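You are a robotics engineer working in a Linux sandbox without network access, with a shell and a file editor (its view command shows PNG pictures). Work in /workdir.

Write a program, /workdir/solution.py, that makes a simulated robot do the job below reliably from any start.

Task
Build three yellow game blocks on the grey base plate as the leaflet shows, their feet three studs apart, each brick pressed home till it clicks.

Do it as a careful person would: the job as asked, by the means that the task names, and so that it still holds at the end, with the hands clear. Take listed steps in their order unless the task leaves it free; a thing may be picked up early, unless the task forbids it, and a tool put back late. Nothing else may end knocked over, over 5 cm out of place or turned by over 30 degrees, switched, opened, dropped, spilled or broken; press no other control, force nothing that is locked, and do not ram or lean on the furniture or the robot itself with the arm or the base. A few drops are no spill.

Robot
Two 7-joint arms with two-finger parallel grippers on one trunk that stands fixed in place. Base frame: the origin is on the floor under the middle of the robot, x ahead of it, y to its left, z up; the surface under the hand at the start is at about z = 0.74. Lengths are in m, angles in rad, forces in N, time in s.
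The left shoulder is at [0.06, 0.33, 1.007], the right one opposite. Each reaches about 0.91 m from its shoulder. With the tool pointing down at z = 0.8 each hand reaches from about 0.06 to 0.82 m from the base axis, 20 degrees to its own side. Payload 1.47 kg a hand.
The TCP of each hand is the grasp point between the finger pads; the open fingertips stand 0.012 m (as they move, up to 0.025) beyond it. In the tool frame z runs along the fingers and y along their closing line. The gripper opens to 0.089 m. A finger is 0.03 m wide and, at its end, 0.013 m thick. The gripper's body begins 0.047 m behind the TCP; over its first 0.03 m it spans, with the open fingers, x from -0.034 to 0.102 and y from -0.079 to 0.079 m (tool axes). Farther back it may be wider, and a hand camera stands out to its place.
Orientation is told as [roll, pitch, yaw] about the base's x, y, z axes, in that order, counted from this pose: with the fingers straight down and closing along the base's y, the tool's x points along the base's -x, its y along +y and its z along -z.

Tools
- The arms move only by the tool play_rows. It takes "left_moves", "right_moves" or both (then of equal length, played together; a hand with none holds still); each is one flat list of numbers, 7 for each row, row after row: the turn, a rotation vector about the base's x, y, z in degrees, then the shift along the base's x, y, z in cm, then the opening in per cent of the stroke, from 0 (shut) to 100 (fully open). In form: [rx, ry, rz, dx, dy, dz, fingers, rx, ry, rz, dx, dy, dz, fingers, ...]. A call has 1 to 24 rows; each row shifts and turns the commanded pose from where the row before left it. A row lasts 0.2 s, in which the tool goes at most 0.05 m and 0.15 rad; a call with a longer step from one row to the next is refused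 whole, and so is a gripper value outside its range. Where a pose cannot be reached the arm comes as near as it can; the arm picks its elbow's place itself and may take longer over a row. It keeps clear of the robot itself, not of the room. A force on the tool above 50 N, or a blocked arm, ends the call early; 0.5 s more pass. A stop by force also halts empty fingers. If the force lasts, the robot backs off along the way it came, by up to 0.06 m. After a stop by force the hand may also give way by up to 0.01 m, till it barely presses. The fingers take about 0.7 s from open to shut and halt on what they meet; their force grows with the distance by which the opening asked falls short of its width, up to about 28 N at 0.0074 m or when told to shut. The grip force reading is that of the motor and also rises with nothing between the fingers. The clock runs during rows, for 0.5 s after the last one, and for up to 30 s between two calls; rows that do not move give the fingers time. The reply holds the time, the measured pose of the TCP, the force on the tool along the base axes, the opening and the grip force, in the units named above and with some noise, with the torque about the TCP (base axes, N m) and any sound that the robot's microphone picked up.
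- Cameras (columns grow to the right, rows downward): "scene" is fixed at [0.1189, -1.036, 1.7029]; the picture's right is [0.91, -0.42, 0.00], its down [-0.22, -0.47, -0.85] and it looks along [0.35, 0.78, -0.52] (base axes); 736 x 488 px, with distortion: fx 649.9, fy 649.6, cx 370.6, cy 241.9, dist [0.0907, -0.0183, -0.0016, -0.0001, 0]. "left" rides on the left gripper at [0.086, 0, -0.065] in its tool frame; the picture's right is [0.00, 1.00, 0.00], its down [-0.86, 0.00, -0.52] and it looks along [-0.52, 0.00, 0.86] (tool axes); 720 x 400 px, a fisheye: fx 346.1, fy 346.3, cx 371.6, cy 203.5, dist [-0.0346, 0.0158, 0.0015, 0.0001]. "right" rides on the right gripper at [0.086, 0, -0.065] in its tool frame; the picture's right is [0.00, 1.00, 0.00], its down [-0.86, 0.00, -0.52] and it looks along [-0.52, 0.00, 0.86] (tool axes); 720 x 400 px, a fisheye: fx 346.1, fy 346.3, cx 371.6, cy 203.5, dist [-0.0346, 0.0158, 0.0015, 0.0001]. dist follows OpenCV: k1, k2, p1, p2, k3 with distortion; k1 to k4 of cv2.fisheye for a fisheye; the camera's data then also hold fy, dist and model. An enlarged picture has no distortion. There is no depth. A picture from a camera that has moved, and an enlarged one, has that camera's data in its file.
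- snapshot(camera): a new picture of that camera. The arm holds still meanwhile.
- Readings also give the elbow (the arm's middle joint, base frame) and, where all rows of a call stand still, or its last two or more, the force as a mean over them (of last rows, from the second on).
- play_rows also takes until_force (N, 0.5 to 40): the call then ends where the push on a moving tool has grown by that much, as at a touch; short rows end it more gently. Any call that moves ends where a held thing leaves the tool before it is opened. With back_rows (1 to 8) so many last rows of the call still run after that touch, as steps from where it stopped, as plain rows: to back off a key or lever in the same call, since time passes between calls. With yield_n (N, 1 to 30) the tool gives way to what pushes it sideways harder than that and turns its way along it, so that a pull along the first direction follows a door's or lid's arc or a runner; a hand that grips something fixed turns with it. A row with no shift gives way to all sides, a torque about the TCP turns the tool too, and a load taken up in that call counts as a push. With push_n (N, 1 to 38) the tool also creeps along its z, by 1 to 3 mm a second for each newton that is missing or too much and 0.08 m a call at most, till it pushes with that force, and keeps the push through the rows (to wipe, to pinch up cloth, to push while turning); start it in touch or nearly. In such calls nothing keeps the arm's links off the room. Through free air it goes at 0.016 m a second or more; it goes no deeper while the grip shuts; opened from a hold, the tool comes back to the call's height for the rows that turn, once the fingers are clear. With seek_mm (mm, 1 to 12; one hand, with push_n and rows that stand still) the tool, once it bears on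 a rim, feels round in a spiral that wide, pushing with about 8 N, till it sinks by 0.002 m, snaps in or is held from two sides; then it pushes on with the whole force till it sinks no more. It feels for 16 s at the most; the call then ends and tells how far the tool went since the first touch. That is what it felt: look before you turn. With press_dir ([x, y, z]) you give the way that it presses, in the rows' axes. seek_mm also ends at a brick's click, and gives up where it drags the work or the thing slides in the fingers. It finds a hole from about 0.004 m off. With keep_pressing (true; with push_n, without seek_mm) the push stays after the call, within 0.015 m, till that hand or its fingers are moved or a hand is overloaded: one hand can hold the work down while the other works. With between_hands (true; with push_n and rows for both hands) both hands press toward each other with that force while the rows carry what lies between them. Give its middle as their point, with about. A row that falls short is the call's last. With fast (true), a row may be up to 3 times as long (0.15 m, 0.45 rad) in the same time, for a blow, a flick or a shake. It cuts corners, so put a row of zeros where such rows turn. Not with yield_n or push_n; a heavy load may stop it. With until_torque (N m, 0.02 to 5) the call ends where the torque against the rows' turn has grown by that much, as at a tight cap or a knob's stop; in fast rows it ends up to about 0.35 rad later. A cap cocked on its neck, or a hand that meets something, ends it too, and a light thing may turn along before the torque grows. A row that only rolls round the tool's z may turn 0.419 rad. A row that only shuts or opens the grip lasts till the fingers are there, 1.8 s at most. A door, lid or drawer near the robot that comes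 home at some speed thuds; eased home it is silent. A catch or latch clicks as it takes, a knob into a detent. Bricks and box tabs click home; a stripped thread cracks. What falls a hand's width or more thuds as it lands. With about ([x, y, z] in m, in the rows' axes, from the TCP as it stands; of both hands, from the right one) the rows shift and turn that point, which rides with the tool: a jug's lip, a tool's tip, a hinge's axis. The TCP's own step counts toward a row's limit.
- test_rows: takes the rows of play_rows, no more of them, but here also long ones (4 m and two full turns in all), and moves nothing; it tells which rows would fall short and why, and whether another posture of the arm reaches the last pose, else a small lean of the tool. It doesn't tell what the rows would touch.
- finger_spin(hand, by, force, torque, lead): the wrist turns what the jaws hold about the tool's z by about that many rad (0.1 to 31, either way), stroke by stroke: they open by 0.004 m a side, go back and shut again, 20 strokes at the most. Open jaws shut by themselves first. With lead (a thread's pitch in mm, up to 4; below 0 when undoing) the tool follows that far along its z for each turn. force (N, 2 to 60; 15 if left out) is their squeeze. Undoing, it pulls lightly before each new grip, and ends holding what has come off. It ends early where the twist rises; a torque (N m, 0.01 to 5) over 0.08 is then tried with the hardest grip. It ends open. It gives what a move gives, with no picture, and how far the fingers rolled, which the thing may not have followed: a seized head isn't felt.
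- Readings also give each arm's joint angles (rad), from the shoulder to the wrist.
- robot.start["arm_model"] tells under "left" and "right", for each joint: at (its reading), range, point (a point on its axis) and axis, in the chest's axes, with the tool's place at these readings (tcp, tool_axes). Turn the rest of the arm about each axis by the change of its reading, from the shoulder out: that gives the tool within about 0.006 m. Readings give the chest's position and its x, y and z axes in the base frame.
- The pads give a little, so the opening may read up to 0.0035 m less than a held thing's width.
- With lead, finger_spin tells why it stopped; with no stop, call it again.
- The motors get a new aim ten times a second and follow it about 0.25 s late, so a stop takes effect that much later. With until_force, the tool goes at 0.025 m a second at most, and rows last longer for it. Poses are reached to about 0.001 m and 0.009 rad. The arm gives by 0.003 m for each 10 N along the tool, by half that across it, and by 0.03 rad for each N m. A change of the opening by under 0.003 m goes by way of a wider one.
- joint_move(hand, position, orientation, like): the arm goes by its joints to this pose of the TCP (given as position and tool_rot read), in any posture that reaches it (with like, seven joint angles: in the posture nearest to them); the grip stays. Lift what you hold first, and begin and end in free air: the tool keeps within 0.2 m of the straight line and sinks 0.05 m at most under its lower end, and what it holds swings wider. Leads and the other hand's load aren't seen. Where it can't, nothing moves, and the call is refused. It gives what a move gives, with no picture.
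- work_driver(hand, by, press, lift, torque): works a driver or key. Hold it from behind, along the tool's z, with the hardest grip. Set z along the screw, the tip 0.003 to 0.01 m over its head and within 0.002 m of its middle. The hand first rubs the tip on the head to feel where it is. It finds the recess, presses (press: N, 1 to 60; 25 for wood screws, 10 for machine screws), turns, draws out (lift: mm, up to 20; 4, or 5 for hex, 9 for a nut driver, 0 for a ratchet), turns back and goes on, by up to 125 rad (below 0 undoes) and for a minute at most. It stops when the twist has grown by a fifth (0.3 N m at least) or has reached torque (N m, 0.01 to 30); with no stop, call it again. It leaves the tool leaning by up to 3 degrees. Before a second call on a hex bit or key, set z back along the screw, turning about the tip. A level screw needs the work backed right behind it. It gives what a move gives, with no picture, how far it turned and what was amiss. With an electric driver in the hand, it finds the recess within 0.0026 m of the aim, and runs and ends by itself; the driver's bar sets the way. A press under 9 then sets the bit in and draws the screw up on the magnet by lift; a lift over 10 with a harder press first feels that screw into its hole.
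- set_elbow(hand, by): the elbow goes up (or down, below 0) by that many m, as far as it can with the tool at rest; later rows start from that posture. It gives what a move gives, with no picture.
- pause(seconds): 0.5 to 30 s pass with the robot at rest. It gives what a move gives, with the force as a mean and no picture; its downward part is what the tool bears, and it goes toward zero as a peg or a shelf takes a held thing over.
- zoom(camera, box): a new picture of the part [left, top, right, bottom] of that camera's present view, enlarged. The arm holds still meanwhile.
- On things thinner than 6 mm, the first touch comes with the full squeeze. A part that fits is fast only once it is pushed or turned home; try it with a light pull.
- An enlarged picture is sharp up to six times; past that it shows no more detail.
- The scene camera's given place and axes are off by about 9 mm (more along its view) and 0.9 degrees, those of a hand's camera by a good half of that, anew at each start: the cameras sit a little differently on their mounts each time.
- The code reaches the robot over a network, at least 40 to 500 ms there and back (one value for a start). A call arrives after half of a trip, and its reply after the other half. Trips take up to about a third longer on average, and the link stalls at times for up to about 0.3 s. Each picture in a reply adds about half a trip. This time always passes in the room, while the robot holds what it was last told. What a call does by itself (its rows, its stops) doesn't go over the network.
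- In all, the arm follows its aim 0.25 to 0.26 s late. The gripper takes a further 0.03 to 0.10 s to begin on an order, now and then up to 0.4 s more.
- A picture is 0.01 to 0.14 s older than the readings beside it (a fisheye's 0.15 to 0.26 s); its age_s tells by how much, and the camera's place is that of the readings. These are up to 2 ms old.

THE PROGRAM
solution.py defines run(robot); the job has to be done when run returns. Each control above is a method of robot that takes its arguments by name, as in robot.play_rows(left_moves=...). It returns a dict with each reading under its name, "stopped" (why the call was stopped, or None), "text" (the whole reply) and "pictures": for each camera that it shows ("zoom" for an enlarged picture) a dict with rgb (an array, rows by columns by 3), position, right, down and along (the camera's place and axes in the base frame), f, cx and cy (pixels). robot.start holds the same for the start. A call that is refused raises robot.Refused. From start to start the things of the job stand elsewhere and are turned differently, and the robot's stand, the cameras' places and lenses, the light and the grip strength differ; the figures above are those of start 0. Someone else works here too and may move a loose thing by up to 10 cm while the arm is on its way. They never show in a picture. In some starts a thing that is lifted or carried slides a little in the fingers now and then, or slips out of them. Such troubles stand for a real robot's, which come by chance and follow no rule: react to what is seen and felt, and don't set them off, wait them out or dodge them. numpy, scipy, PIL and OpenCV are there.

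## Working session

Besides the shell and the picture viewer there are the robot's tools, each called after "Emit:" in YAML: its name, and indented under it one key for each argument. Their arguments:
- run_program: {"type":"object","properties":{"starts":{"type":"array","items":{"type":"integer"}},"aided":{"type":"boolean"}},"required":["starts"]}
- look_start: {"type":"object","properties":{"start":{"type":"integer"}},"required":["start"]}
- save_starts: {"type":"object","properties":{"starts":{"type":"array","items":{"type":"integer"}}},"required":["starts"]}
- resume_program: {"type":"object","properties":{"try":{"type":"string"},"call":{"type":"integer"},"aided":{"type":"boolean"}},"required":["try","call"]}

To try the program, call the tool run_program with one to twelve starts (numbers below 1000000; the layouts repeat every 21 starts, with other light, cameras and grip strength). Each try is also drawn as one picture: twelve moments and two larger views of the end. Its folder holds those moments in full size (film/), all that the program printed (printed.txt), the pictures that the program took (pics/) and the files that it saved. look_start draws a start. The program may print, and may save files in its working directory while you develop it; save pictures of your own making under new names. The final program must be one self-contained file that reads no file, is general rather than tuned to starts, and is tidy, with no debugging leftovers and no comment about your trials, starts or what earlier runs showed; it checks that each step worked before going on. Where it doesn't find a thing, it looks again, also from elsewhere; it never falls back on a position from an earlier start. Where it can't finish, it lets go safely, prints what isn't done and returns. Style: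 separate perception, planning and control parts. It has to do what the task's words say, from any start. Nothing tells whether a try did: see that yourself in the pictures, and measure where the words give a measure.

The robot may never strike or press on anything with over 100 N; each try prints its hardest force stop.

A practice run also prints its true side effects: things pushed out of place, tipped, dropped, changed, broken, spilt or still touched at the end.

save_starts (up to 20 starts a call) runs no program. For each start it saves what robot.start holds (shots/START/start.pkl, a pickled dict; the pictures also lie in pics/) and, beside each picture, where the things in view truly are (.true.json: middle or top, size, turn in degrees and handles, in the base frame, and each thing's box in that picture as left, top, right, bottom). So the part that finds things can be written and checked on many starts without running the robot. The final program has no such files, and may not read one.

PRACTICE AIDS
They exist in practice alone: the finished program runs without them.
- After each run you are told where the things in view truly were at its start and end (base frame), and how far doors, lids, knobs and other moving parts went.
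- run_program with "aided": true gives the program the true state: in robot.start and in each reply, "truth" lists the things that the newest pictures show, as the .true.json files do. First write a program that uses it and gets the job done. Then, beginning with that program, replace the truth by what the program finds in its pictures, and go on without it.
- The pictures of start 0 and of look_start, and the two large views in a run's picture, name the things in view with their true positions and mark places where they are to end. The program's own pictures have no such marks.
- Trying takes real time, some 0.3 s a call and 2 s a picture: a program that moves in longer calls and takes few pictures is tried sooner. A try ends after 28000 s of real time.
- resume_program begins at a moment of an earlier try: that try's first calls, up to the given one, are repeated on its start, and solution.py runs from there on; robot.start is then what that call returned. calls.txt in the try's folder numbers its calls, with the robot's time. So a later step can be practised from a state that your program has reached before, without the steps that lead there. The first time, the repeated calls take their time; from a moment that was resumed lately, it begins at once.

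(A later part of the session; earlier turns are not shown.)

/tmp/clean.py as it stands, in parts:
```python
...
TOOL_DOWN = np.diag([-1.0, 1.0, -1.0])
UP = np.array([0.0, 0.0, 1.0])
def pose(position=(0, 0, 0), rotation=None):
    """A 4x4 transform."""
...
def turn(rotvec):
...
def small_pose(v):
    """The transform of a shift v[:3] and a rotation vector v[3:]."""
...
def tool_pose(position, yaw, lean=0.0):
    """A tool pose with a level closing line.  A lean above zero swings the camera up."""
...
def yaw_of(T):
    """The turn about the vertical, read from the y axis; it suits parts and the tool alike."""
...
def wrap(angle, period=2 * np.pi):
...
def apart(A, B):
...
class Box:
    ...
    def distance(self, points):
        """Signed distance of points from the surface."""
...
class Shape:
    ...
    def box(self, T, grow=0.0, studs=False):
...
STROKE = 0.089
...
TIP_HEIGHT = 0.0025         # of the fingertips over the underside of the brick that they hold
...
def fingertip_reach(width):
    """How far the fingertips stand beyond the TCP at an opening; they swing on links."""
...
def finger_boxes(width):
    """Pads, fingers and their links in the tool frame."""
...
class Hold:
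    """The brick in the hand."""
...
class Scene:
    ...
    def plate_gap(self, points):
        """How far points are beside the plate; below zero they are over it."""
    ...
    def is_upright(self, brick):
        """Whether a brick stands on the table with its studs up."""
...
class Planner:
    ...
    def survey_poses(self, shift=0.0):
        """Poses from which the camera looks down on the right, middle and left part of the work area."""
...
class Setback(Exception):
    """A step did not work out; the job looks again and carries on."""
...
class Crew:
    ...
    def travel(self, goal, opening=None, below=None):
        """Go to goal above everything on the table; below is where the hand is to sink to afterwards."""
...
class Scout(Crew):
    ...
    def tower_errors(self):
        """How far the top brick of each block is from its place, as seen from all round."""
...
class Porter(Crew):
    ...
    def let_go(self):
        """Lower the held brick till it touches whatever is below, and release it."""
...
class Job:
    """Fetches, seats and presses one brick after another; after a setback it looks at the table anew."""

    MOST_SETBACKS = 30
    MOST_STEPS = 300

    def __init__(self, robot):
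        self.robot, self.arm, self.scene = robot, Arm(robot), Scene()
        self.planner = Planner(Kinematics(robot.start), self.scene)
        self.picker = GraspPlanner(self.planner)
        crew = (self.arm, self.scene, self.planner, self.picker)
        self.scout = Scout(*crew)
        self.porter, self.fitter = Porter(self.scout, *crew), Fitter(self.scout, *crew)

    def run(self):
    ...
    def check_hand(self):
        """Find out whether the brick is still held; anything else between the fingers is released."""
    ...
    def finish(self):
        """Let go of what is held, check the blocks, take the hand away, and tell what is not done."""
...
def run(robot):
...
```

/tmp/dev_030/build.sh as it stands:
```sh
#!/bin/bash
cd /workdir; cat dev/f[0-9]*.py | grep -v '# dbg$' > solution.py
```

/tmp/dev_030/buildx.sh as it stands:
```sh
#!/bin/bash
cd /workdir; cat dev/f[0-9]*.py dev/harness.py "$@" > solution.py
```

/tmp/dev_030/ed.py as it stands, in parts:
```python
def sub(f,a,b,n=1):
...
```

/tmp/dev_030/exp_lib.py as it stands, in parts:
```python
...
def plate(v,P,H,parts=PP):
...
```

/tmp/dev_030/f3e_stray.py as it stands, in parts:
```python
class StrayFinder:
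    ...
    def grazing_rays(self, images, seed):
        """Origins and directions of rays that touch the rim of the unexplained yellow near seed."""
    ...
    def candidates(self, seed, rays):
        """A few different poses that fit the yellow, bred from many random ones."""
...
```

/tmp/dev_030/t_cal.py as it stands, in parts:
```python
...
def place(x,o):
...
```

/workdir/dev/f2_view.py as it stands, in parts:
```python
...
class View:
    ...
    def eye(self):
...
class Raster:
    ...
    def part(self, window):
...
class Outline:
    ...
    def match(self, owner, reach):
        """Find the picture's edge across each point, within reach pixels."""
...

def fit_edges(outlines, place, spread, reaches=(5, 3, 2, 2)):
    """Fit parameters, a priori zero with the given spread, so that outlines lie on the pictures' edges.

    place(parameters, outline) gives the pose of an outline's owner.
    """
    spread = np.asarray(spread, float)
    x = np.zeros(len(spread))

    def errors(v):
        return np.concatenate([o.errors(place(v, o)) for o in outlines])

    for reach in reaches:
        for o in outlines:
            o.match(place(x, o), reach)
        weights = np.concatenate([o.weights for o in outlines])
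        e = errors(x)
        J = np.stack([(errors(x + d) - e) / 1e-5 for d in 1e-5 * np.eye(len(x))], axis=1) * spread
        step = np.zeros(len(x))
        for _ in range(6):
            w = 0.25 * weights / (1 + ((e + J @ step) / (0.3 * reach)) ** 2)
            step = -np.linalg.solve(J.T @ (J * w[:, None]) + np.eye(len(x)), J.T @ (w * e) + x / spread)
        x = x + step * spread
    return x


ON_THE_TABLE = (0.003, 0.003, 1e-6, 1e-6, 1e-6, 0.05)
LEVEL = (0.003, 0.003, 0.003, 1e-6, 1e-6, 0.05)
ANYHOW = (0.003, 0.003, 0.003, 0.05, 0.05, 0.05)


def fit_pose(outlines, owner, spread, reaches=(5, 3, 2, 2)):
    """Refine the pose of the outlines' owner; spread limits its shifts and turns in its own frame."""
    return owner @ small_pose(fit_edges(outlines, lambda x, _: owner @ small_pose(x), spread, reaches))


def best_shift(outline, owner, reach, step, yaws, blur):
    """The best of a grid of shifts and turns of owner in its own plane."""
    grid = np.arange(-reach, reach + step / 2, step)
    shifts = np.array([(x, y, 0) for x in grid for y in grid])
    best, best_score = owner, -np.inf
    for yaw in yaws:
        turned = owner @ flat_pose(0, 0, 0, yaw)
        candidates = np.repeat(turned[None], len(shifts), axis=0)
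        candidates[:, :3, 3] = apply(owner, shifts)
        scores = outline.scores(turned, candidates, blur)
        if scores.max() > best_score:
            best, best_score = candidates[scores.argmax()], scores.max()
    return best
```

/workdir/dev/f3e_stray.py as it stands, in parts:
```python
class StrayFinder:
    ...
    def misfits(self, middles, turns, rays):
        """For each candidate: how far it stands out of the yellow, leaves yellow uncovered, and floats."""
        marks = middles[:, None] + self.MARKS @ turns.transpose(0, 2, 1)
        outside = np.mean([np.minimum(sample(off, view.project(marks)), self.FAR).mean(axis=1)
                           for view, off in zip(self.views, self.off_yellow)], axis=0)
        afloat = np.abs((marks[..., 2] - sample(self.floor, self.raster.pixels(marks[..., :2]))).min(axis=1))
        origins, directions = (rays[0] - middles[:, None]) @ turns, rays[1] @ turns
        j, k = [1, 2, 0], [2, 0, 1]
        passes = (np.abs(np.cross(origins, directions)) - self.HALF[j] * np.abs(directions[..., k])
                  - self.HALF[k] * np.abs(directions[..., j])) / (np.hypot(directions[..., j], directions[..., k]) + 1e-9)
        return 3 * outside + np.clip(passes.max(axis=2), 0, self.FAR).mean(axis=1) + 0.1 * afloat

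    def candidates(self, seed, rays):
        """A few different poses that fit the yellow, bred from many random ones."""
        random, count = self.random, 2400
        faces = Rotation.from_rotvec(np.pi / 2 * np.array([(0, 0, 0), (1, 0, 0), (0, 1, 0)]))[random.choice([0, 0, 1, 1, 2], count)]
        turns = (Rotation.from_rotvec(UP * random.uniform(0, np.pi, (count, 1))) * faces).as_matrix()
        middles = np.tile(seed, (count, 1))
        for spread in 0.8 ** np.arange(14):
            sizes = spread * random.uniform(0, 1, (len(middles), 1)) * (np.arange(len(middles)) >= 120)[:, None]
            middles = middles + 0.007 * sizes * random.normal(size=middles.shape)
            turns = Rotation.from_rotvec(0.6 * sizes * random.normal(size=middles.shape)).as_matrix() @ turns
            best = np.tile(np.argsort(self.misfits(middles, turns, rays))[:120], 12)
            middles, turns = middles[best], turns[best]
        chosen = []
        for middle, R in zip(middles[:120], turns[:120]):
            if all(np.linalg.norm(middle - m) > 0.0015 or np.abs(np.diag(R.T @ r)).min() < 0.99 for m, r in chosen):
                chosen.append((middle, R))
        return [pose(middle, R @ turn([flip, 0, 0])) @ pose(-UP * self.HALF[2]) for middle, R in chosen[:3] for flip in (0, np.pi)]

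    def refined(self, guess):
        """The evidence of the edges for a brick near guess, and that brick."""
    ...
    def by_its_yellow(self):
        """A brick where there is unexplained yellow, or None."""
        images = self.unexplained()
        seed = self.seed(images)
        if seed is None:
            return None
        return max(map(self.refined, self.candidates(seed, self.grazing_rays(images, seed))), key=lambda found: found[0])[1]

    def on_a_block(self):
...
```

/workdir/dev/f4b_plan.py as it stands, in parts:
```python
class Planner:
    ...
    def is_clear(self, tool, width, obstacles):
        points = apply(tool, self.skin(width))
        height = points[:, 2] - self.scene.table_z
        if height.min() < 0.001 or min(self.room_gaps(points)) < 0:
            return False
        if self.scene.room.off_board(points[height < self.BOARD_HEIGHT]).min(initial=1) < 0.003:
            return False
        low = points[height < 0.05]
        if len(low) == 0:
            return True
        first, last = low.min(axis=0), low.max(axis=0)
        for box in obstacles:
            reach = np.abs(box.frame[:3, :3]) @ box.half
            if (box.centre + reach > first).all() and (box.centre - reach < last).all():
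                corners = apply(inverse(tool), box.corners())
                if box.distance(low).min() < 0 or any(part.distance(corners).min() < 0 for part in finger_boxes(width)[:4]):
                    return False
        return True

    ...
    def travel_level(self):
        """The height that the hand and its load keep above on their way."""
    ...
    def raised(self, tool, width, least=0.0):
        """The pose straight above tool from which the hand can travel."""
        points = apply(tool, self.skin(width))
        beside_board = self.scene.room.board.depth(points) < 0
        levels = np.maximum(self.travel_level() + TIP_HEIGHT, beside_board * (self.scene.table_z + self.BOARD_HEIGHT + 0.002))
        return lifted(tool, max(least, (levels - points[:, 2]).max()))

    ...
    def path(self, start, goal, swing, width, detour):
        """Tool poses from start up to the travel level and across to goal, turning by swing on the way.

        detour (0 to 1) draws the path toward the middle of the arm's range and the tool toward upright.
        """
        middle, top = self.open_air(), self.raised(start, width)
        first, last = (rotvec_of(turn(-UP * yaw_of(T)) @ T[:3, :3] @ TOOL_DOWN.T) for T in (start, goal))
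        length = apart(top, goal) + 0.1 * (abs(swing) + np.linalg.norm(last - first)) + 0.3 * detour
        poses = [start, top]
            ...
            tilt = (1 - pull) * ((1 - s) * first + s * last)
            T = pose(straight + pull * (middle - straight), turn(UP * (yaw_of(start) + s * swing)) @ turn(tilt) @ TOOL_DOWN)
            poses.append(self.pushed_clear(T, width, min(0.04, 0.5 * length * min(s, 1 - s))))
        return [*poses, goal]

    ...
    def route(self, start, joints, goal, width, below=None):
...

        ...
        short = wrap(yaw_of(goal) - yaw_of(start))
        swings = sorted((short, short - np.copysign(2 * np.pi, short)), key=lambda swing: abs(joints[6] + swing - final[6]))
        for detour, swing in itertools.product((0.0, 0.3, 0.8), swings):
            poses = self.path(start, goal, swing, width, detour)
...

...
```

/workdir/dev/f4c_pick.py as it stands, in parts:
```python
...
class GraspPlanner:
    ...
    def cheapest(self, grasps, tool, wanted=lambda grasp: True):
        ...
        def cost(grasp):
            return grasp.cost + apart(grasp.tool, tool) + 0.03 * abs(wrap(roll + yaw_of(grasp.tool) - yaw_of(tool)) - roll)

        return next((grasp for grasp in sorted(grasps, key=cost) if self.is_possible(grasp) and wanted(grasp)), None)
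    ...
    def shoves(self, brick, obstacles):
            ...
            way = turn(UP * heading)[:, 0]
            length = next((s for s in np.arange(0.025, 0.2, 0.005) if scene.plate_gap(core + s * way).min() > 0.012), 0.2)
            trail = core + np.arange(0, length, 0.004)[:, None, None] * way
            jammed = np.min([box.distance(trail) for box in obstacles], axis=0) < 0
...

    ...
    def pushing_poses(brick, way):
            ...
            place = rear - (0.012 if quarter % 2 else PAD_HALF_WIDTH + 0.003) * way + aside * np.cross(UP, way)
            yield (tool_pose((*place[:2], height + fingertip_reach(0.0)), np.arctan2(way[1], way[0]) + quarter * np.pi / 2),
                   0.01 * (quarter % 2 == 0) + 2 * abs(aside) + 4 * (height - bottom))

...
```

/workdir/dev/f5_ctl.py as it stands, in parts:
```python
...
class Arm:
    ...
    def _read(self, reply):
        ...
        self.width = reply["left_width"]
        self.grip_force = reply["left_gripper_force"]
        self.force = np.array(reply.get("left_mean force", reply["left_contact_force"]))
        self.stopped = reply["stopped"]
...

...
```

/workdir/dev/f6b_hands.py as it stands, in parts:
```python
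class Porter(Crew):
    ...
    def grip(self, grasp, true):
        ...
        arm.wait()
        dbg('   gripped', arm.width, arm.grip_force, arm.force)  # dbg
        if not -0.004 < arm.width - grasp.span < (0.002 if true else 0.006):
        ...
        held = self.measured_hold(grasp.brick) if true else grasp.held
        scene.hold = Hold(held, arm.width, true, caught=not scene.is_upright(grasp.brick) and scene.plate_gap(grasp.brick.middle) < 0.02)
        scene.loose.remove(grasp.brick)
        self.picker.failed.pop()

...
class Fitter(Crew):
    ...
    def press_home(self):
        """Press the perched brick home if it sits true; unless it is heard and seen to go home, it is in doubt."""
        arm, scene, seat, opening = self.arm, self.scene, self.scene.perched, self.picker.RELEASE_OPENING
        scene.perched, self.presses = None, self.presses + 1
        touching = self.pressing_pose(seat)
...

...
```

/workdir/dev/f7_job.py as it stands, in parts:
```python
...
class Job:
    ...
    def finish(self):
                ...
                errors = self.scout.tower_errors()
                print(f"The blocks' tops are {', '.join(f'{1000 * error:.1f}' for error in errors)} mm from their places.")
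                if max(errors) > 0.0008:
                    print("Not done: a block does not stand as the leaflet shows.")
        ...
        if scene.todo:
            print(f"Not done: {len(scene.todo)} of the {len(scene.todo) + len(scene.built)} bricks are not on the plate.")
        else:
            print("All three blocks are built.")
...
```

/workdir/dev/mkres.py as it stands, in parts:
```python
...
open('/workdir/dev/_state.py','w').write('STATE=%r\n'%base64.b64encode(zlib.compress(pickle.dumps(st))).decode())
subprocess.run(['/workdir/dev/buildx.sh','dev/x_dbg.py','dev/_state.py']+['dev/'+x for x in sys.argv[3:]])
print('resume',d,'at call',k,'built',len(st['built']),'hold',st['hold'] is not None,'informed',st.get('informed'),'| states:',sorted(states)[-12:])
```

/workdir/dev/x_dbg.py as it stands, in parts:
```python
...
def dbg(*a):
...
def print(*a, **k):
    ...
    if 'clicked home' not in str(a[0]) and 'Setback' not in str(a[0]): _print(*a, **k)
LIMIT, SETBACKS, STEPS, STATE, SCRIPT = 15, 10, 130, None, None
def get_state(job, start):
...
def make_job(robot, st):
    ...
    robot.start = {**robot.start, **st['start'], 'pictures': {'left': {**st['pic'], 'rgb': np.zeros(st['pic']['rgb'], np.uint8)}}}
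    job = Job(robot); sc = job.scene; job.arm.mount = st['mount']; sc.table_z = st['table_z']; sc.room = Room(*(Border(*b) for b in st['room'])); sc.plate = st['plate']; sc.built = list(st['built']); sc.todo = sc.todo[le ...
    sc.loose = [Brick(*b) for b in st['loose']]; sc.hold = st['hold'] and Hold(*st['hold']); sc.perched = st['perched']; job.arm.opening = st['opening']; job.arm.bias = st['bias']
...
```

```bash
cd /workdir; python3 - <<'E'
import sys; sys.path.insert(0,'dev')
from ed import sub
s=open('dev/f2_view.py').read()
a=s.index('def fit_edges('); b=s.index('def best_shift(')
s=s[:a]+'''ON_THE_TABLE = (0.003, 0.003, 1e-6, 1e-6, 1e-6, 0.05)
LEVEL = (0.003, 0.003, 0.003, 1e-6, 1e-6, 0.05)
ANYHOW = (0.003, 0.003, 0.003, 0.05, 0.05, 0.05)


def fit_pose(outlines, owner, spread, reaches=(5, 3, 2, 2)):
    """Refine the pose of the outlines' owner so that they lie on the pictures' edges.

    spread tells how far the owner is likely to be shifted and turned in its own frame.
    """
    spread, x = np.asarray(spread, float), np.zeros(6)

    def errors(v):
        return np.concatenate([o.errors(owner @ small_pose(v)) for o in outlines])

    for reach in reaches:
        for o in outlines:
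            o.match(owner @ small_pose(x), reach)
        weights = np.concatenate([o.weights for o in outlines])
        e = errors(x)
        J = np.stack([(errors(x + d) - e) / 1e-5 for d in 1e-5 * np.eye(6)], axis=1) * spread
        step = np.zeros(6)
        for _ in range(6):
            w = 0.25 * weights / (1 + ((e + J @ step) / (0.3 * reach)) ** 2)
            step = -np.linalg.solve(J.T @ (J * w[:, None]) + np.eye(6), J.T @ (w * e) + x / spread)
        x = x + step * spread
    return owner @ small_pose(x)


'''+s[b:]
open('dev/f2_view.py','w').write(s)
sub('f3e_stray.py','''        passes = (np.abs(np.cross(origins, directions)) - self.HALF[j] * np.abs(directions[..., k])
                  - self.HALF[k] * np.abs(directions[..., j])) / (np.hypot(directions[..., j], directions[..., k]) + 1e-9)
''','''        along_j, along_k = np.abs(directions[..., j]), np.abs(directions[..., k])
        passes = np.abs(np.cross(origins, directions)) - self.HALF[j] * along_k - self.HALF[k] * along_j
        passes /= np.hypot(along_j, along_k) + 1e-9
''')
sub('f3e_stray.py','''        faces = Rotation.from_rotvec(np.pi / 2 * np.array([(0, 0, 0), (1, 0, 0), (0, 1, 0)]))[random.choice([0, 0, 1, 1, 2], count)]
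''','''        rests = Rotation.from_rotvec(np.pi / 2 * np.array([(0, 0, 0), (1, 0, 0), (0, 1, 0)]))
        faces = rests[random.choice([0, 0, 1, 1, 2], count)]
''')
sub('f3e_stray.py','''        return [pose(middle, R @ turn([flip, 0, 0])) @ pose(-UP * self.HALF[2]) for middle, R in chosen[:3] for flip in (0, np.pi)]
''','''        return [pose(middle, R @ turn([flip, 0, 0])) @ pose(-UP * self.HALF[2])
                for middle, R in chosen[:3] for flip in (0, np.pi)]
''')
sub('f3e_stray.py','''        return max(map(self.refined, self.candidates(seed, self.grazing_rays(images, seed))), key=lambda found: found[0])[1]
''','''        candidates = self.candidates(seed, self.grazing_rays(images, seed))
        return max(map(self.refined, candidates), key=lambda found: found[0])[1]
''')
sub('f4b_plan.py','''                if box.distance(low).min() < 0 or any(part.distance(corners).min() < 0 for part in finger_boxes(width)[:4]):
''','''                if box.distance(low).min() < 0 or any(part.distance(corners).min() < 0 for part in fingers):
''')
sub('f4b_plan.py','''        first, last = low.min(axis=0), low.max(axis=0)
''','''        first, last, fingers = low.min(axis=0), low.max(axis=0), finger_boxes(width)[:4]
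''')
sub('f4b_plan.py','''        levels = np.maximum(self.travel_level() + TIP_HEIGHT, beside_board * (self.scene.table_z + self.BOARD_HEIGHT + 0.002))
''','''        levels = np.maximum(self.travel_level(), beside_board * (self.scene.table_z + self.BOARD_HEIGHT)) + TIP_HEIGHT
''')
sub('f4b_plan.py','''            T = pose(straight + pull * (middle - straight), turn(UP * (yaw_of(start) + s * swing)) @ turn(tilt) @ TOOL_DOWN)
''','''            R = turn(UP * (yaw_of(start) + s * swing)) @ turn(tilt) @ TOOL_DOWN
            T = pose(straight + pull * (middle - straight), R)
''')
sub('f4b_plan.py','''        swings = sorted((short, short - np.copysign(2 * np.pi, short)), key=lambda swing: abs(joints[6] + swing - final[6]))
''','''        swings = sorted((short, short - np.copysign(2 * np.pi, short)), key=lambda s: abs(joints[6] + s - final[6]))
''')
sub('f4c_pick.py','''            return grasp.cost + apart(grasp.tool, tool) + 0.03 * abs(wrap(roll + yaw_of(grasp.tool) - yaw_of(tool)) - roll)
''','''            swing = wrap(roll + yaw_of(grasp.tool) - yaw_of(tool)) - roll
            return grasp.cost + apart(grasp.tool, tool) + 0.03 * abs(swing)
''')
sub('f4c_pick.py','''            length = next((s for s in np.arange(0.025, 0.2, 0.005) if scene.plate_gap(core + s * way).min() > 0.012), 0.2)
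''','''            enough = (s for s in np.arange(0.025, 0.2, 0.005) if scene.plate_gap(core + s * way).min() > 0.012)
            length = next(enough, 0.2)
''')
sub('f4c_pick.py','''            yield (tool_pose((*place[:2], height + fingertip_reach(0.0)), np.arctan2(way[1], way[0]) + quarter * np.pi / 2),
''','''            yaw = np.arctan2(way[1], way[0]) + quarter * np.pi / 2
            yield (tool_pose((*place[:2], height + fingertip_reach(0.0)), yaw),
''')
sub('f6b_hands.py','''        scene.hold = Hold(held, arm.width, true, caught=not scene.is_upright(grasp.brick) and scene.plate_gap(grasp.brick.middle) < 0.02)
''','''        caught = not scene.is_upright(grasp.brick) and scene.plate_gap(grasp.brick.middle) < 0.02
        scene.hold = Hold(held, arm.width, true, caught)
''')
sub('f7_job.py','''                print(f"The blocks' tops are {', '.join(f'{1000 * error:.1f}' for error in errors)} mm from their places.")
''','''                figures = ", ".join(f"{1000 * error:.1f}" for error in errors)
                print(f"The blocks' tops are {figures} mm from their places.")
''')
sub('f7_job.py','''            print(f"Not done: {len(scene.todo)} of the {len(scene.todo) + len(scene.built)} bricks are not on the plate.")
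''','''            print(f"Not done: {len(scene.built)} bricks are built in, {len(scene.todo)} are not.")
''')
sub('f5_ctl.py','''        self.grip_force = reply["left_gripper_force"]
''','')
sub('f6b_hands.py',"arm.width, arm.grip_force, arm.force","arm.width, arm.force")
sub('f6b_hands.py','''        arm, scene, seat, opening = self.arm, self.scene, self.scene.perched, self.picker.RELEASE_OPENING
''','''        scene, seat, opening = self.scene, self.scene.perched, self.picker.RELEASE_OPENING
''')
E
sed -n 20,40p dev/f7_job.py; sed -n 116,150p dev/f7_job.py
```

```text
    def run(self):
        park_right_arm(self.robot)
        self.build()
        self.finish()

    def build(self):
        setbacks = 0
        for _ in range(self.MOST_STEPS):
            if not self.scene.todo or setbacks > self.MOST_SETBACKS:
                return
            try:
                self.step()
            except Setback as setback:
                print(f"Setback at brick {len(self.scene.built) + 1}: {setback}.")
                setbacks, self.scene.stale = setbacks + 1, True

    def step(self):
        """Do the one thing that the scene calls for next."""
        arm, scene = self.arm, self.scene
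        doubts = [brick for brick in scene.loose if not (brick.sure and scene.is_upright(brick))]
            scene.perched = scene.todo[0]
        else:
            self.porter.move(brick)

    def finish(self):
        """Let go of what is held, check the blocks, take the hand away, and tell what is not done."""
        arm, scene = self.arm, self.scene
        try:
            self.check_hand()
            if scene.hold is not None:
                self.porter.let_go()
            if not scene.todo:
                errors = self.scout.tower_errors()
                figures = ", ".join(f"{1000 * error:.1f}" for error in errors)
                print(f"The blocks' tops are {figures} mm from their places.")
                if max(errors) > 0.0008:
                    print("Not done: a block does not stand as the leaflet shows.")
        except Setback as setback:
            print(f"The last check failed: {setback}.")
        try:
            if scene.room is not None:
                self.scout.travel(self.planner.survey_poses()[1], STROKE)
        except Setback as setback:
            print(f"The hand could not be taken away: {setback}.")
        if scene.todo:
            print(f"Not done: {len(scene.built)} bricks are built in, {len(scene.todo)} are not.")
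        else:
            print("All three blocks are built.")


def run(robot):
    Job(robot).run()
```

```bash
cd /workdir; python3 - <<'E'
import sys; sys.path.insert(0,'dev')
from ed import sub
s=open('dev/f7_job.py').read()
a=s.index('    def finish(self):'); b=s.index('def run(robot):')
s=s[:a]+'''    def finish(self):
        """Let go of what is held, check the blocks, and take the hand away, each as far as it can be done."""
        for closing_step in (self.empty_hand, self.check_blocks, self.withdraw):
            try:
                closing_step()
            except self.TROUBLES as trouble:
                print(f"Not done: {trouble}.")

    def empty_hand(self):
        self.check_hand()
        if self.scene.hold is not None:
            self.porter.let_go()

    def check_blocks(self):
        if self.scene.todo:
            raise Setback(f"{len(self.scene.todo)} of the bricks are not built in")
        errors = self.scout.tower_errors()
        figures = ", ".join(f"{1000 * error:.1f}" for error in errors)
        print(f"The blocks' tops are {figures} mm from their places.")
        if max(errors) > 0.0008:
            raise Setback("a block does not stand as the leaflet shows")
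        print("All three blocks are built.")

    def withdraw(self):
        if self.scene.room is not None:
            self.scout.travel(self.planner.survey_poses()[1], STROKE)


'''+s[b:]
open('dev/f7_job.py','w').write(s)
sub('f7_job.py','''    MOST_STEPS = 300
''','''    MOST_STEPS = 300
    TROUBLES = (Setback, ValueError)        # the latter from a fit to a picture that shows too little
''')
sub('f7_job.py','''            except Setback as setback:
                print(f"Setback at brick {len(self.scene.built) + 1}: {setback}.")
''','''            except self.TROUBLES as trouble:
                print(f"Setback at brick {len(self.scene.built) + 1}: {trouble}.")
                dbg('TRACE', '' if isinstance(trouble, Setback) else __import__('traceback').format_exc())  # dbg
''')
sub('x_dbg.py','LIMIT, SETBACKS, STEPS, STATE, SCRIPT = 15, 10, 130, None, None','LIMIT, SETBACKS, STEPS, STATE, SCRIPT = 16, 15, 200, None, None')
sub('x_dbg.py',"""    job = Job(robot); sc = job.scene; job.arm.mount""","""    job = Job(robot); sc = job.scene;  job.arm.mount""")
E
./dev/build.sh; cp solution.py /tmp/clean.py; awk 'length>120{print FNR": "length}' /tmp/clean.py; ./dev/buildx.sh dev/x_dbg.py; cat dev/sum.py
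```

```text
import sys,glob,re,os
for d in sorted(glob.glob(f'/workdir/runs/{sys.argv[1]}*')):
    L=open(d+'/dbg.txt').read().split('\n'); t=[l for l in L if l][-1].split()[:2]
    print('==',os.path.basename(d),t,'home',sum('clicked home' in l or 'seen to be home' in l for l in L),'tries',sum(' try ' in l for l in L),'starts',sum(' pre ' in l for l in L),'moves',sum('put down' in l for l in L),'stops',sum('press' in l and 'limit' in l for l in L))
    for l in L:
        if ('##' in l and 'clicked home' not in l) or any(k in l for k in ('WAY OUT','shove','found','Error')): print('   ',re.sub(r'stopped in row \d+ \(left hand\): |; the commanded pose is now the measured one|## ','',l)[:150])
```

Emit:
run_program:
  starts: [23,31,34,40,42,49]

```text
start 23: the program ran to its end; ended at 900 s after 721 calls; force stops 2, the hardest at 50 N; side effects: none; picture: runs/034_start23/film.png
truly, at the start (base frame, m): grey base plate middle [0.653, 0.266, 0.742], turned -68.0 degrees; yellow two-by-four brick middle [0.484, 0.436, 0.746], turned -121.0 degrees; yellow two-by-four brick middle [0.585, 0.153, 0.746], turned 177.0 degrees; yellow two-by-four brick middle [0.673, 0.462, 0.746], turned 153.0 degrees; yellow two-by-four brick middle [0.564, 0.199, 0.746], turned -127.0 degrees; yellow two-by-four brick middle [0.541, 0.277, 0.746], turned 38.0 degrees; yellow two-by-four brick middle [0.507, 0.2, 0.746], turned 104.0 degrees; yellow two-by-four brick middle [0.711, 0.105, 0.746], turned 75.0 degrees; yellow two-by-four brick middle [0.789, 0.126, 0.746], turned 135.0 degrees; yellow two-by-four brick middle [0.732, 0.387, 0.746], turned -34.0 degrees; yellow two-by-four brick middle [0.762, 0.253, 0.746], turned -23.0 degrees; yellow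 two-by-four brick middle [0.63, 0.422, 0.746], turned 99.0 degrees; yellow two-by-four brick middle [0.776, 0.448, 0.746], turned -102.0 degrees; yellow two-by-four brick middle [0.565, 0.458, 0.746], turned -27.0 degrees; yellow two-by-four brick middle [0.581, 0.389, 0.746], turned -116.0 degrees; yellow two-by-four brick middle [0.52, 0.149, 0.746], turned 176.0 degrees
truly, at the end (base frame, m): grey base plate middle [0.636, 0.263, 0.742], turned -67.0 degrees; yellow two-by-four brick middle [0.657, 0.212, 0.768], turned -67.0 degrees; yellow two-by-four brick middle [0.633, 0.271, 0.749], turned -157.0 degrees; yellow two-by-four brick middle [0.614, 0.315, 0.768], turned -67.0 degrees; yellow two-by-four brick middle [0.639, 0.256, 0.749], turned -157.0 degrees; yellow two-by-four brick middle [0.607, 0.312, 0.749], turned 113.0 degrees; yellow two-by-four brick middle [0.636, 0.263, 0.758], turned 23.0 degrees; yellow two-by-four brick middle [0.657, 0.212, 0.778], turned -67.0 degrees; yellow two-by-four brick middle [0.636, 0.263, 0.778], turned -157.0 degrees; yellow two-by-four brick middle [0.622, 0.318, 0.749], turned -67.0 degrees; yellow two-by-four brick middle [0.65, 0.209, 0.749], turned 113.0 degrees; yellow two-by-four brick middle [0.657, 0.212, 0.758], turned 113.0 degrees; yellow two-by-four brick middle [0.614, 0.315, 0.778], turned 113.0 degrees; yellow two-by-four brick middle [0.636, 0.263, 0.768], turned 23.0 degrees; yellow two-by-four brick middle [0.664, 0.215, 0.749], turned -67.0 degrees; yellow two-by-four brick middle [0.614, 0.315, 0.758], turned -67.0 degrees
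Brick 6 may not be home.
Brick 6 is seen to be home.
The blocks' tops are 0.1, 0.1, 0.1 mm from their places.
All three blocks are built.

start 31: the program ran to its end; ended at 1173 s after 853 calls; force stops 4, the hardest at 50 N; side effects: none; picture: runs/034_start31/film.png
truly, at the start (base frame, m): grey base plate middle [0.531, 0.379, 0.742], turned -15.0 degrees; yellow two-by-four brick middle [0.577, 0.464, 0.746], turned -22.0 degrees; yellow two-by-four brick middle [0.61, 0.156, 0.746], turned -115.0 degrees; yellow two-by-four brick middle [0.655, 0.254, 0.746], turned -48.0 degrees; yellow two-by-four brick middle [0.562, 0.228, 0.746], turned -151.0 degrees; yellow two-by-four brick middle [0.681, 0.164, 0.746], turned -109.0 degrees; yellow two-by-four brick middle [0.488, 0.18, 0.746], turned 47.0 degrees; yellow two-by-four brick middle [0.695, 0.227, 0.746], turned 88.0 degrees; yellow two-by-four brick middle [0.74, 0.29, 0.746], turned 133.0 degrees; yellow two-by-four brick middle [0.794, 0.227, 0.746], turned 131.0 degrees; yellow two-by-four brick middle [0.729, 0.473, 0.746], turned 180.0 degrees; yellow two-by-four brick middle [0.563, 0.509, 0.746], turned -40.0 degrees; yellow two-by-four brick middle [0.75, 0.364, 0.746], turned 21.0 degrees; yellow two-by-four brick middle [0.67, 0.466, 0.746], turned 116.0 degrees; yellow two-by-four brick middle [0.65, 0.402, 0.746], turned 100.0 degrees; yellow two-by-four brick middle [0.488, 0.293, 0.746], turned -118.0 degrees
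truly, at the end (base frame, m): grey base plate middle [0.523, 0.374, 0.742], turned -15.0 degrees; yellow two-by-four brick middle [0.575, 0.351, 0.749], turned -15.0 degrees; yellow two-by-four brick middle [0.577, 0.359, 0.778], turned 165.0 degrees; yellow two-by-four brick middle [0.577, 0.359, 0.768], turned -15.0 degrees; yellow two-by-four brick middle [0.58, 0.367, 0.749], turned 165.0 degrees; yellow two-by-four brick middle [0.47, 0.389, 0.768], turned 165.0 degrees; yellow two-by-four brick middle [0.472, 0.397, 0.749], turned -15.0 degrees; yellow two-by-four brick middle [0.47, 0.389, 0.758], turned 165.0 degrees; yellow two-by-four brick middle [0.523, 0.374, 0.768], turned 75.0 degrees; yellow two-by-four brick middle [0.523, 0.374, 0.778], turned 75.0 degrees; yellow two-by-four brick middle [0.577, 0.359, 0.758], turned 165.0 degrees; yellow two-by-four brick middle [0.47, 0.389, 0.778], turned -15.0 degrees; yellow two-by-four brick middle [0.523, 0.374, 0.758], turned 75.0 degrees; yellow two-by-four brick middle [0.516, 0.376, 0.749], turned 75.0 degrees; yellow two-by-four brick middle [0.531, 0.372, 0.749], turned 75.0 degrees; yellow two-by-four brick middle [0.467, 0.381, 0.749], turned -15.0 degrees
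Brick 11 may not be home.
Brick 13 may not be home.
Brick 13 is seen to be home.
The blocks' tops are 0.3, 0.1, 0.3 mm from their places.
All three blocks are built.

start 34: the program ran to its end; ended at 1236 s after 743 calls; force stops 1, the hardest at 50 N; side effects: none; picture: runs/034_start34/film.png
truly, at the start (base frame, m): grey base plate middle [0.486, 0.235, 0.742], turned 156.0 degrees; yellow two-by-four brick middle [0.571, 0.339, 0.746], turned 96.0 degrees; yellow two-by-four brick middle [0.677, 0.385, 0.746], turned -8.0 degrees; yellow two-by-four brick middle [0.462, 0.141, 0.746], turned -119.0 degrees; yellow two-by-four brick middle [0.633, 0.259, 0.746], turned -74.0 degrees; yellow two-by-four brick middle [0.608, 0.08, 0.746], turned -36.0 degrees; yellow two-by-four brick middle [0.695, 0.105, 0.746], turned -44.0 degrees; yellow two-by-four brick middle [0.539, 0.143, 0.746], turned 23.0 degrees; yellow two-by-four brick middle [0.733, 0.258, 0.746], turned -45.0 degrees; yellow two-by-four brick middle [0.478, 0.386, 0.746], turned -21.0 degrees; yellow two-by-four brick middle [0.742, 0.367, 0.746], turned -55.0 degrees; yellow two-by-four brick middle [0.672, 0.177, 0.746], turned -103.0 degrees; yellow two-by-four brick middle [0.753, 0.06, 0.746], turned -67.0 degrees; yellow two-by-four brick middle [0.619, 0.332, 0.746], turned 154.0 degrees; yellow two-by-four brick middle [0.453, 0.33, 0.746], turned 113.0 degrees; yellow two-by-four brick middle [0.702, 0.057, 0.746], turned 153.0 degrees
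truly, at the end (base frame, m): grey base plate middle [0.478, 0.237, 0.742], turned 158.0 degrees; yellow two-by-four brick middle [0.43, 0.266, 0.749], turned -22.0 degrees; yellow two-by-four brick middle [0.479, 0.237, 0.778], turned 68.0 degrees; yellow two-by-four brick middle [0.424, 0.251, 0.749], turned -22.0 degrees; yellow two-by-four brick middle [0.486, 0.234, 0.749], turned -112.0 degrees; yellow two-by-four brick middle [0.479, 0.237, 0.758], turned 68.0 degrees; yellow two-by-four brick middle [0.479, 0.237, 0.768], turned 68.0 degrees; yellow two-by-four brick middle [0.527, 0.209, 0.749], turned -22.0 degrees; yellow two-by-four brick middle [0.53, 0.216, 0.768], turned -22.0 degrees; yellow two-by-four brick middle [0.53, 0.216, 0.758], turned -22.0 degrees; yellow two-by-four brick middle [0.53, 0.216, 0.778], turned -22.0 degrees; yellow two-by-four brick middle [0.427, 0.258, 0.758], turned -22.0 degrees; yellow two-by-four brick middle [0.427, 0.258, 0.778], turned -22.0 degrees; yellow two-by-four brick middle [0.471, 0.24, 0.749], turned -112.0 degrees; yellow two-by-four brick middle [0.533, 0.224, 0.749], turned -22.0 degrees; yellow two-by-four brick middle [0.427, 0.258, 0.768], turned 158.0 degrees
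Brick 1 may not be home.
The blocks' tops are 0.3, 0.2, 0.3 mm from their places.
All three blocks are built.

start 40: the program ran to its end; ended at 1120 s after 884 calls; force stops 0; side effects: none; picture: runs/034_start40/film.png
truly, at the start (base frame, m): grey base plate middle [0.449, 0.177, 0.742], turned -171.0 degrees; yellow two-by-four brick middle [0.568, 0.398, 0.746], turned -130.0 degrees; yellow two-by-four brick middle [0.697, 0.144, 0.746], turned -166.0 degrees; yellow two-by-four brick middle [0.605, 0.083, 0.746], turned 132.0 degrees; yellow two-by-four brick middle [0.482, 0.249, 0.746], turned 158.0 degrees; yellow two-by-four brick middle [0.599, 0.128, 0.746], turned -166.0 degrees; yellow two-by-four brick middle [0.713, 0.209, 0.746], turned 90.0 degrees; yellow two-by-four brick middle [0.453, 0.319, 0.746], turned -143.0 degrees; yellow two-by-four brick middle [0.443, 0.055, 0.746], turned 93.0 degrees; yellow two-by-four brick middle [0.391, 0.332, 0.746], turned 20.0 degrees; yellow two-by-four brick middle [0.545, 0.26, 0.746], turned -14.0 degrees; yellow two-by-four brick middle [0.549, 0.341, 0.746], turned 70.0 degrees; yellow two-by-four brick middle [0.39, 0.081, 0.746], turned -130.0 degrees; yellow two-by-four brick middle [0.677, 0.38, 0.746], turned 30.0 degrees; yellow two-by-four brick middle [0.605, 0.292, 0.746], turned -45.0 degrees; yellow two-by-four brick middle [0.396, 0.253, 0.746], turned 131.0 degrees
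truly, at the end (base frame, m): grey base plate middle [0.448, 0.175, 0.742], turned -168.0 degrees; yellow two-by-four brick middle [0.448, 0.175, 0.778], turned -78.0 degrees; yellow two-by-four brick middle [0.448, 0.175, 0.768], turned -78.0 degrees; yellow two-by-four brick middle [0.448, 0.175, 0.758], turned -78.0 degrees; yellow two-by-four brick middle [0.391, 0.172, 0.749], turned -168.0 degrees; yellow two-by-four brick middle [0.393, 0.164, 0.758], turned -168.0 degrees; yellow two-by-four brick middle [0.503, 0.187, 0.768], turned 12.0 degrees; yellow two-by-four brick middle [0.504, 0.179, 0.749], turned -168.0 degrees; yellow two-by-four brick middle [0.503, 0.187, 0.778], turned -168.0 degrees; yellow two-by-four brick middle [0.456, 0.177, 0.749], turned -78.0 degrees; yellow two-by-four brick middle [0.395, 0.156, 0.749], turned 12.0 degrees; yellow two-by-four brick middle [0.503, 0.187, 0.758], turned 12.0 degrees; yellow two-by-four brick middle [0.44, 0.174, 0.749], turned -78.0 degrees; yellow two-by-four brick middle [0.393, 0.164, 0.778], turned 12.0 degrees; yellow two-by-four brick middle [0.393, 0.164, 0.768], turned 12.0 degrees; yellow two-by-four brick middle [0.501, 0.194, 0.749], turned -168.0 degrees
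Brick 15 may not be home.
The blocks' tops are 0.2, 0.1, 0.1 mm from their places.
All three blocks are built.

start 42: the program ran to its end; ended at 1243 s after 748 calls; force stops 4, the hardest at 50 N; side effects: none; picture: runs/034_start42/film.png
truly, at the start (base frame, m): grey base plate middle [0.559, 0.072, 0.742], turned 171.0 degrees; yellow two-by-four brick middle [0.612, 0.19, 0.746], turned 73.0 degrees; yellow two-by-four brick middle [0.814, 0.152, 0.746], turned 146.0 degrees; yellow two-by-four brick middle [0.792, 0.364, 0.746], turned -117.0 degrees; yellow two-by-four brick middle [0.537, 0.373, 0.746], turned 94.0 degrees; yellow two-by-four brick middle [0.686, 0.065, 0.746], turned 114.0 degrees; yellow two-by-four brick middle [0.662, 0.328, 0.746], turned 142.0 degrees; yellow two-by-four brick middle [0.731, 0.405, 0.746], turned -18.0 degrees; yellow two-by-four brick middle [0.557, 0.262, 0.746], turned -76.0 degrees; yellow two-by-four brick middle [0.539, 0.322, 0.746], turned -122.0 degrees; yellow two-by-four brick middle [0.683, 0.388, 0.746], turned 101.0 degrees; yellow two-by-four brick middle [0.621, 0.406, 0.746], turned -164.0 degrees; yellow two-by-four brick middle [0.722, 0.342, 0.746], turned 164.0 degrees; yellow two-by-four brick middle [0.51, 0.228, 0.746], turned 168.0 degrees; yellow two-by-four brick middle [0.677, 0.203, 0.746], turned -46.0 degrees; yellow two-by-four brick middle [0.479, 0.284, 0.746], turned -68.0 degrees
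truly, at the end (base frame, m): grey base plate middle [0.548, 0.074, 0.742], turned 171.0 degrees; yellow two-by-four brick middle [0.492, 0.075, 0.749], turned -9.0 degrees; yellow two-by-four brick middle [0.493, 0.083, 0.768], turned 171.0 degrees; yellow two-by-four brick middle [0.548, 0.074, 0.778], turned 81.0 degrees; yellow two-by-four brick middle [0.604, 0.066, 0.768], turned -9.0 degrees; yellow two-by-four brick middle [0.556, 0.073, 0.749], turned -99.0 degrees; yellow two-by-four brick middle [0.604, 0.066, 0.758], turned 171.0 degrees; yellow two-by-four brick middle [0.493, 0.083, 0.778], turned -9.0 degrees; yellow two-by-four brick middle [0.541, 0.076, 0.749], turned -99.0 degrees; yellow two-by-four brick middle [0.493, 0.083, 0.758], turned 171.0 degrees; yellow two-by-four brick middle [0.604, 0.066, 0.778], turned 171.0 degrees; yellow two-by-four brick middle [0.548, 0.074, 0.768], turned -99.0 degrees; yellow two-by-four brick middle [0.548, 0.074, 0.758], turned -99.0 degrees; yellow two-by-four brick middle [0.602, 0.058, 0.749], turned 171.0 degrees; yellow two-by-four brick middle [0.605, 0.073, 0.749], turned 171.0 degrees; yellow two-by-four brick middle [0.494, 0.091, 0.749], turned -9.0 degrees
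The blocks' tops are 0.1, 0.2, 0.2 mm from their places.
All three blocks are built.

start 49: the program ran to its end; ended at 1209 s after 943 calls; force stops 1, the hardest at 50 N; side effects: none; picture: runs/034_start49/film.png
truly, at the start (base frame, m): grey base plate middle [0.536, 0.332, 0.742], turned 91.0 degrees; yellow two-by-four brick middle [0.599, 0.202, 0.746], turned -159.0 degrees; yellow two-by-four brick middle [0.6, 0.357, 0.746], turned 77.0 degrees; yellow two-by-four brick middle [0.659, 0.389, 0.746], turned -117.0 degrees; yellow two-by-four brick middle [0.742, 0.534, 0.746], turned 20.0 degrees; yellow two-by-four brick middle [0.679, 0.476, 0.746], turned -176.0 degrees; yellow two-by-four brick middle [0.455, 0.15, 0.746], turned -77.0 degrees; yellow two-by-four brick middle [0.447, 0.267, 0.746], turned -18.0 degrees; yellow two-by-four brick middle [0.493, 0.471, 0.746], turned 11.0 degrees; yellow two-by-four brick middle [0.667, 0.264, 0.746], turned -42.0 degrees; yellow two-by-four brick middle [0.515, 0.522, 0.746], turned -41.0 degrees; yellow two-by-four brick middle [0.762, 0.467, 0.746], turned -28.0 degrees; yellow two-by-four brick middle [0.693, 0.15, 0.746], turned -67.0 degrees; yellow two-by-four brick middle [0.599, 0.281, 0.746], turned 165.0 degrees; yellow two-by-four brick middle [0.678, 0.314, 0.746], turned 88.0 degrees; yellow two-by-four brick middle [0.736, 0.299, 0.746], turned 43.0 degrees
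truly, at the end (base frame, m): grey base plate middle [0.527, 0.312, 0.742], turned 92.0 degrees; yellow two-by-four brick middle [0.527, 0.32, 0.749], turned -178.0 degrees; yellow two-by-four brick middle [0.528, 0.304, 0.749], turned 2.0 degrees; yellow two-by-four brick middle [0.534, 0.368, 0.749], turned 91.0 degrees; yellow two-by-four brick middle [0.526, 0.368, 0.778], turned 92.0 degrees; yellow two-by-four brick middle [0.529, 0.256, 0.768], turned -89.0 degrees; yellow two-by-four brick middle [0.527, 0.312, 0.768], turned 2.0 degrees; yellow two-by-four brick middle [0.518, 0.367, 0.749], turned 91.0 degrees; yellow two-by-four brick middle [0.537, 0.256, 0.749], turned 91.0 degrees; yellow two-by-four brick middle [0.527, 0.312, 0.758], turned 2.0 degrees; yellow two-by-four brick middle [0.527, 0.312, 0.778], turned 1.0 degrees; yellow two-by-four brick middle [0.529, 0.256, 0.778], turned -89.0 degrees; yellow two-by-four brick middle [0.526, 0.368, 0.768], turned 92.0 degrees; yellow two-by-four brick middle [0.521, 0.256, 0.749], turned -89.0 degrees; yellow two-by-four brick middle [0.529, 0.256, 0.758], turned 91.0 degrees; yellow two-by-four brick middle [0.526, 0.368, 0.758], turned 92.0 degrees
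The brick does not sit true; it is gripped anew.
Brick 14 may not be home.
The blocks' tops are 0.3, 0.3, 0.4 mm from their places.
All three blocks are built.
```

```bash
cd /workdir && ls runs | tail -10 && python3 dev/sum.py 034 | head -150; grep -l TRACE runs/034*/dbg.txt; grep -i leant runs/034*/*.txt | head
```

```text
032_start14
032_start2
033_start10
033_start13
034_start23
034_start31
034_start34
034_start40
034_start42
034_start49
== 034_start23 ['718/129', '890s'] home 15 tries 53 starts 15 moves 3 stops 2
    270/51 332s Brick 6 may not be home.
    281/54 349s    found True [633.08 318.76 747.76] tilt 1
    281/54 349s Brick 6 is seen to be home.
    718/129 890s The blocks' tops are 0.1, 0.1, 0.1 mm from their places.
    718/129 890s All three blocks are built.
== 034_start31 ['850/151', '1166s'] home 15 tries 80 starts 16 moves 4 stops 4
    504/89 676s Brick 11 may not be home.
    517/92 698s    found True [528.8  374.7  768.94] tilt 1
    670/121 916s Brick 13 may not be home.
    681/124 934s    found True [578.53 359.9  776.91] tilt 1
    681/124 934s Brick 13 is seen to be home.
    850/151 1166s The blocks' tops are 0.3, 0.1, 0.3 mm from their places.
    850/151 1166s All three blocks are built.
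== 034_start34 ['740/136', '1222s'] home 15 tries 60 starts 16 moves 2 stops 1
    67/14 132s Brick 1 may not be home.
    78/17 152s    found True [531.91 205.85 749.61] tilt 1
    740/136 1222s The blocks' tops are 0.3, 0.2, 0.3 mm from their places.
    740/136 1222s All three blocks are built.
== 034_start40 ['883/150', '1117s'] home 15 tries 96 starts 16 moves 2 stops 0
    777/132 977s Brick 15 may not be home.
    790/135 997s    found True [500.24 188.68 778.18] tilt 0
    883/150 1117s The blocks' tops are 0.2, 0.1, 0.1 mm from their places.
    883/150 1117s All three blocks are built.
== 034_start42 ['745/136', '1236s'] home 15 tries 51 starts 15 moves 4 stops 4
    236/46 392s Setback at brick 6: the held thing left the tool.
    255/51 427s Setback at brick 6: the brick is not where it was.
    745/136 1236s The blocks' tops are 0.1, 0.2, 0.2 mm from their places.
    745/136 1236s All three blocks are built.
== 034_start49 ['940/166', '1202s'] home 15 tries 89 starts 16 moves 7 stops 1
    309/52 365s The brick does not sit true; it is gripped anew.
    803/140 984s Brick 14 may not be home.
    814/143 1001s    found True [529.27 310.4  778.24] tilt 0
    861/152 1072s shove [739.14 538.43 776.62][ 76.29 -24.47] [-20.86 -21.56   0.  ] True 0.15117993877991495
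    866/152 1088s    shoved True None [0.5 1.2 2.9] [-19.94 -20.67   1.96]
    940/166 1202s The blocks' tops are 0.3, 0.3, 0.4 mm from their places.
    940/166 1202s All three blocks are built.
runs/034_start42/dbg.txt
```

```bash
cd /workdir && grep -n -A14 TRACE runs/034_start42/dbg.txt | cut -c1-200 | head -60; cat runs/034_start42/printed.txt | tail -20
```

```text
110:236/46 392s TRACE 
111-252/50 419s    located [np.float64(0.642), np.float64(0.642), np.float64(0.551)] [554.    78.   739.61][  0.   0. 168.]
112-252/50 419s stock 10 unsure 0 unaccounted 0 [556.14  72.9  739.61][  0.    -0.   170.45]
113-252/50 419s take True [493.24 189.11 739.61][-0.   0.  62.8] tool [502.52 184.34 766.67][-27.2   0. ] 0.042 0.11
114-255/51 427s ## Setback at brick 6: the brick is not where it was.
115:255/51 427s TRACE 
116-267/55 447s    located [np.float64(0.624), np.float64(0.624), np.float64(0.534)] [556.    78.   739.61][  0.   0. 171.]
117-267/55 447s stock 10 unsure 0 unaccounted 0 [556.19  72.77 739.61][  0.    -0.   170.43]
118-267/55 447s take True [575.6  174.16 739.61][ 0.   -0.   51.17] tool [583.72 167.62 766.67][-38.83   0.  ] 0.042 0.11
119-274/56 463s    gripped 0.0318 [ 0.17  0.13 -0.02]
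120-275/57 463s    held q 0.78 [ 0.24 -0.22  0.  ][-0.   0.   0.2]
121-275/57 463s set on 5 [504.09  99.85 770.19][80.29 -0.13]
122-280/58 477s    plate q 0.65 [ 0.11 -0.14 -0.  ][-0.   -0.   -0.01] 1739
123-280/58 477s    slide 0.33 0.0318
124-285/58 485s    try [-0.1  -0.05  1.43 -0.01] [ 0.05 -0.14  0.01] -0.892
125-286/59 485s    plate q 0.80 [ 0.04  0.45 -0.  ][0.   0.   0.33] 547
126-286/59 485s    seat q 0.77 [-0.34 -0.86  1.35][ 0.    0.   -0.43] guess [-0.3  -0.95  1.35][ 0.11 -0.09 -0.34]
127-289/59 490s    try [0.21 0.34 1.31 0.18] [ 0.18 -0.13 -0.11] -0.890
128-292/59 493s    try [0.2  0.44 1.51 0.18] [0.05 0.06 0.03] -0.890
129-295/59 497s    try [-0.08  0.29  1.51  0.18] [ 0.07 -0.14  0.04] -0.888
The blocks' tops are 0.1, 0.2, 0.2 mm from their places.
All three blocks are built.
```

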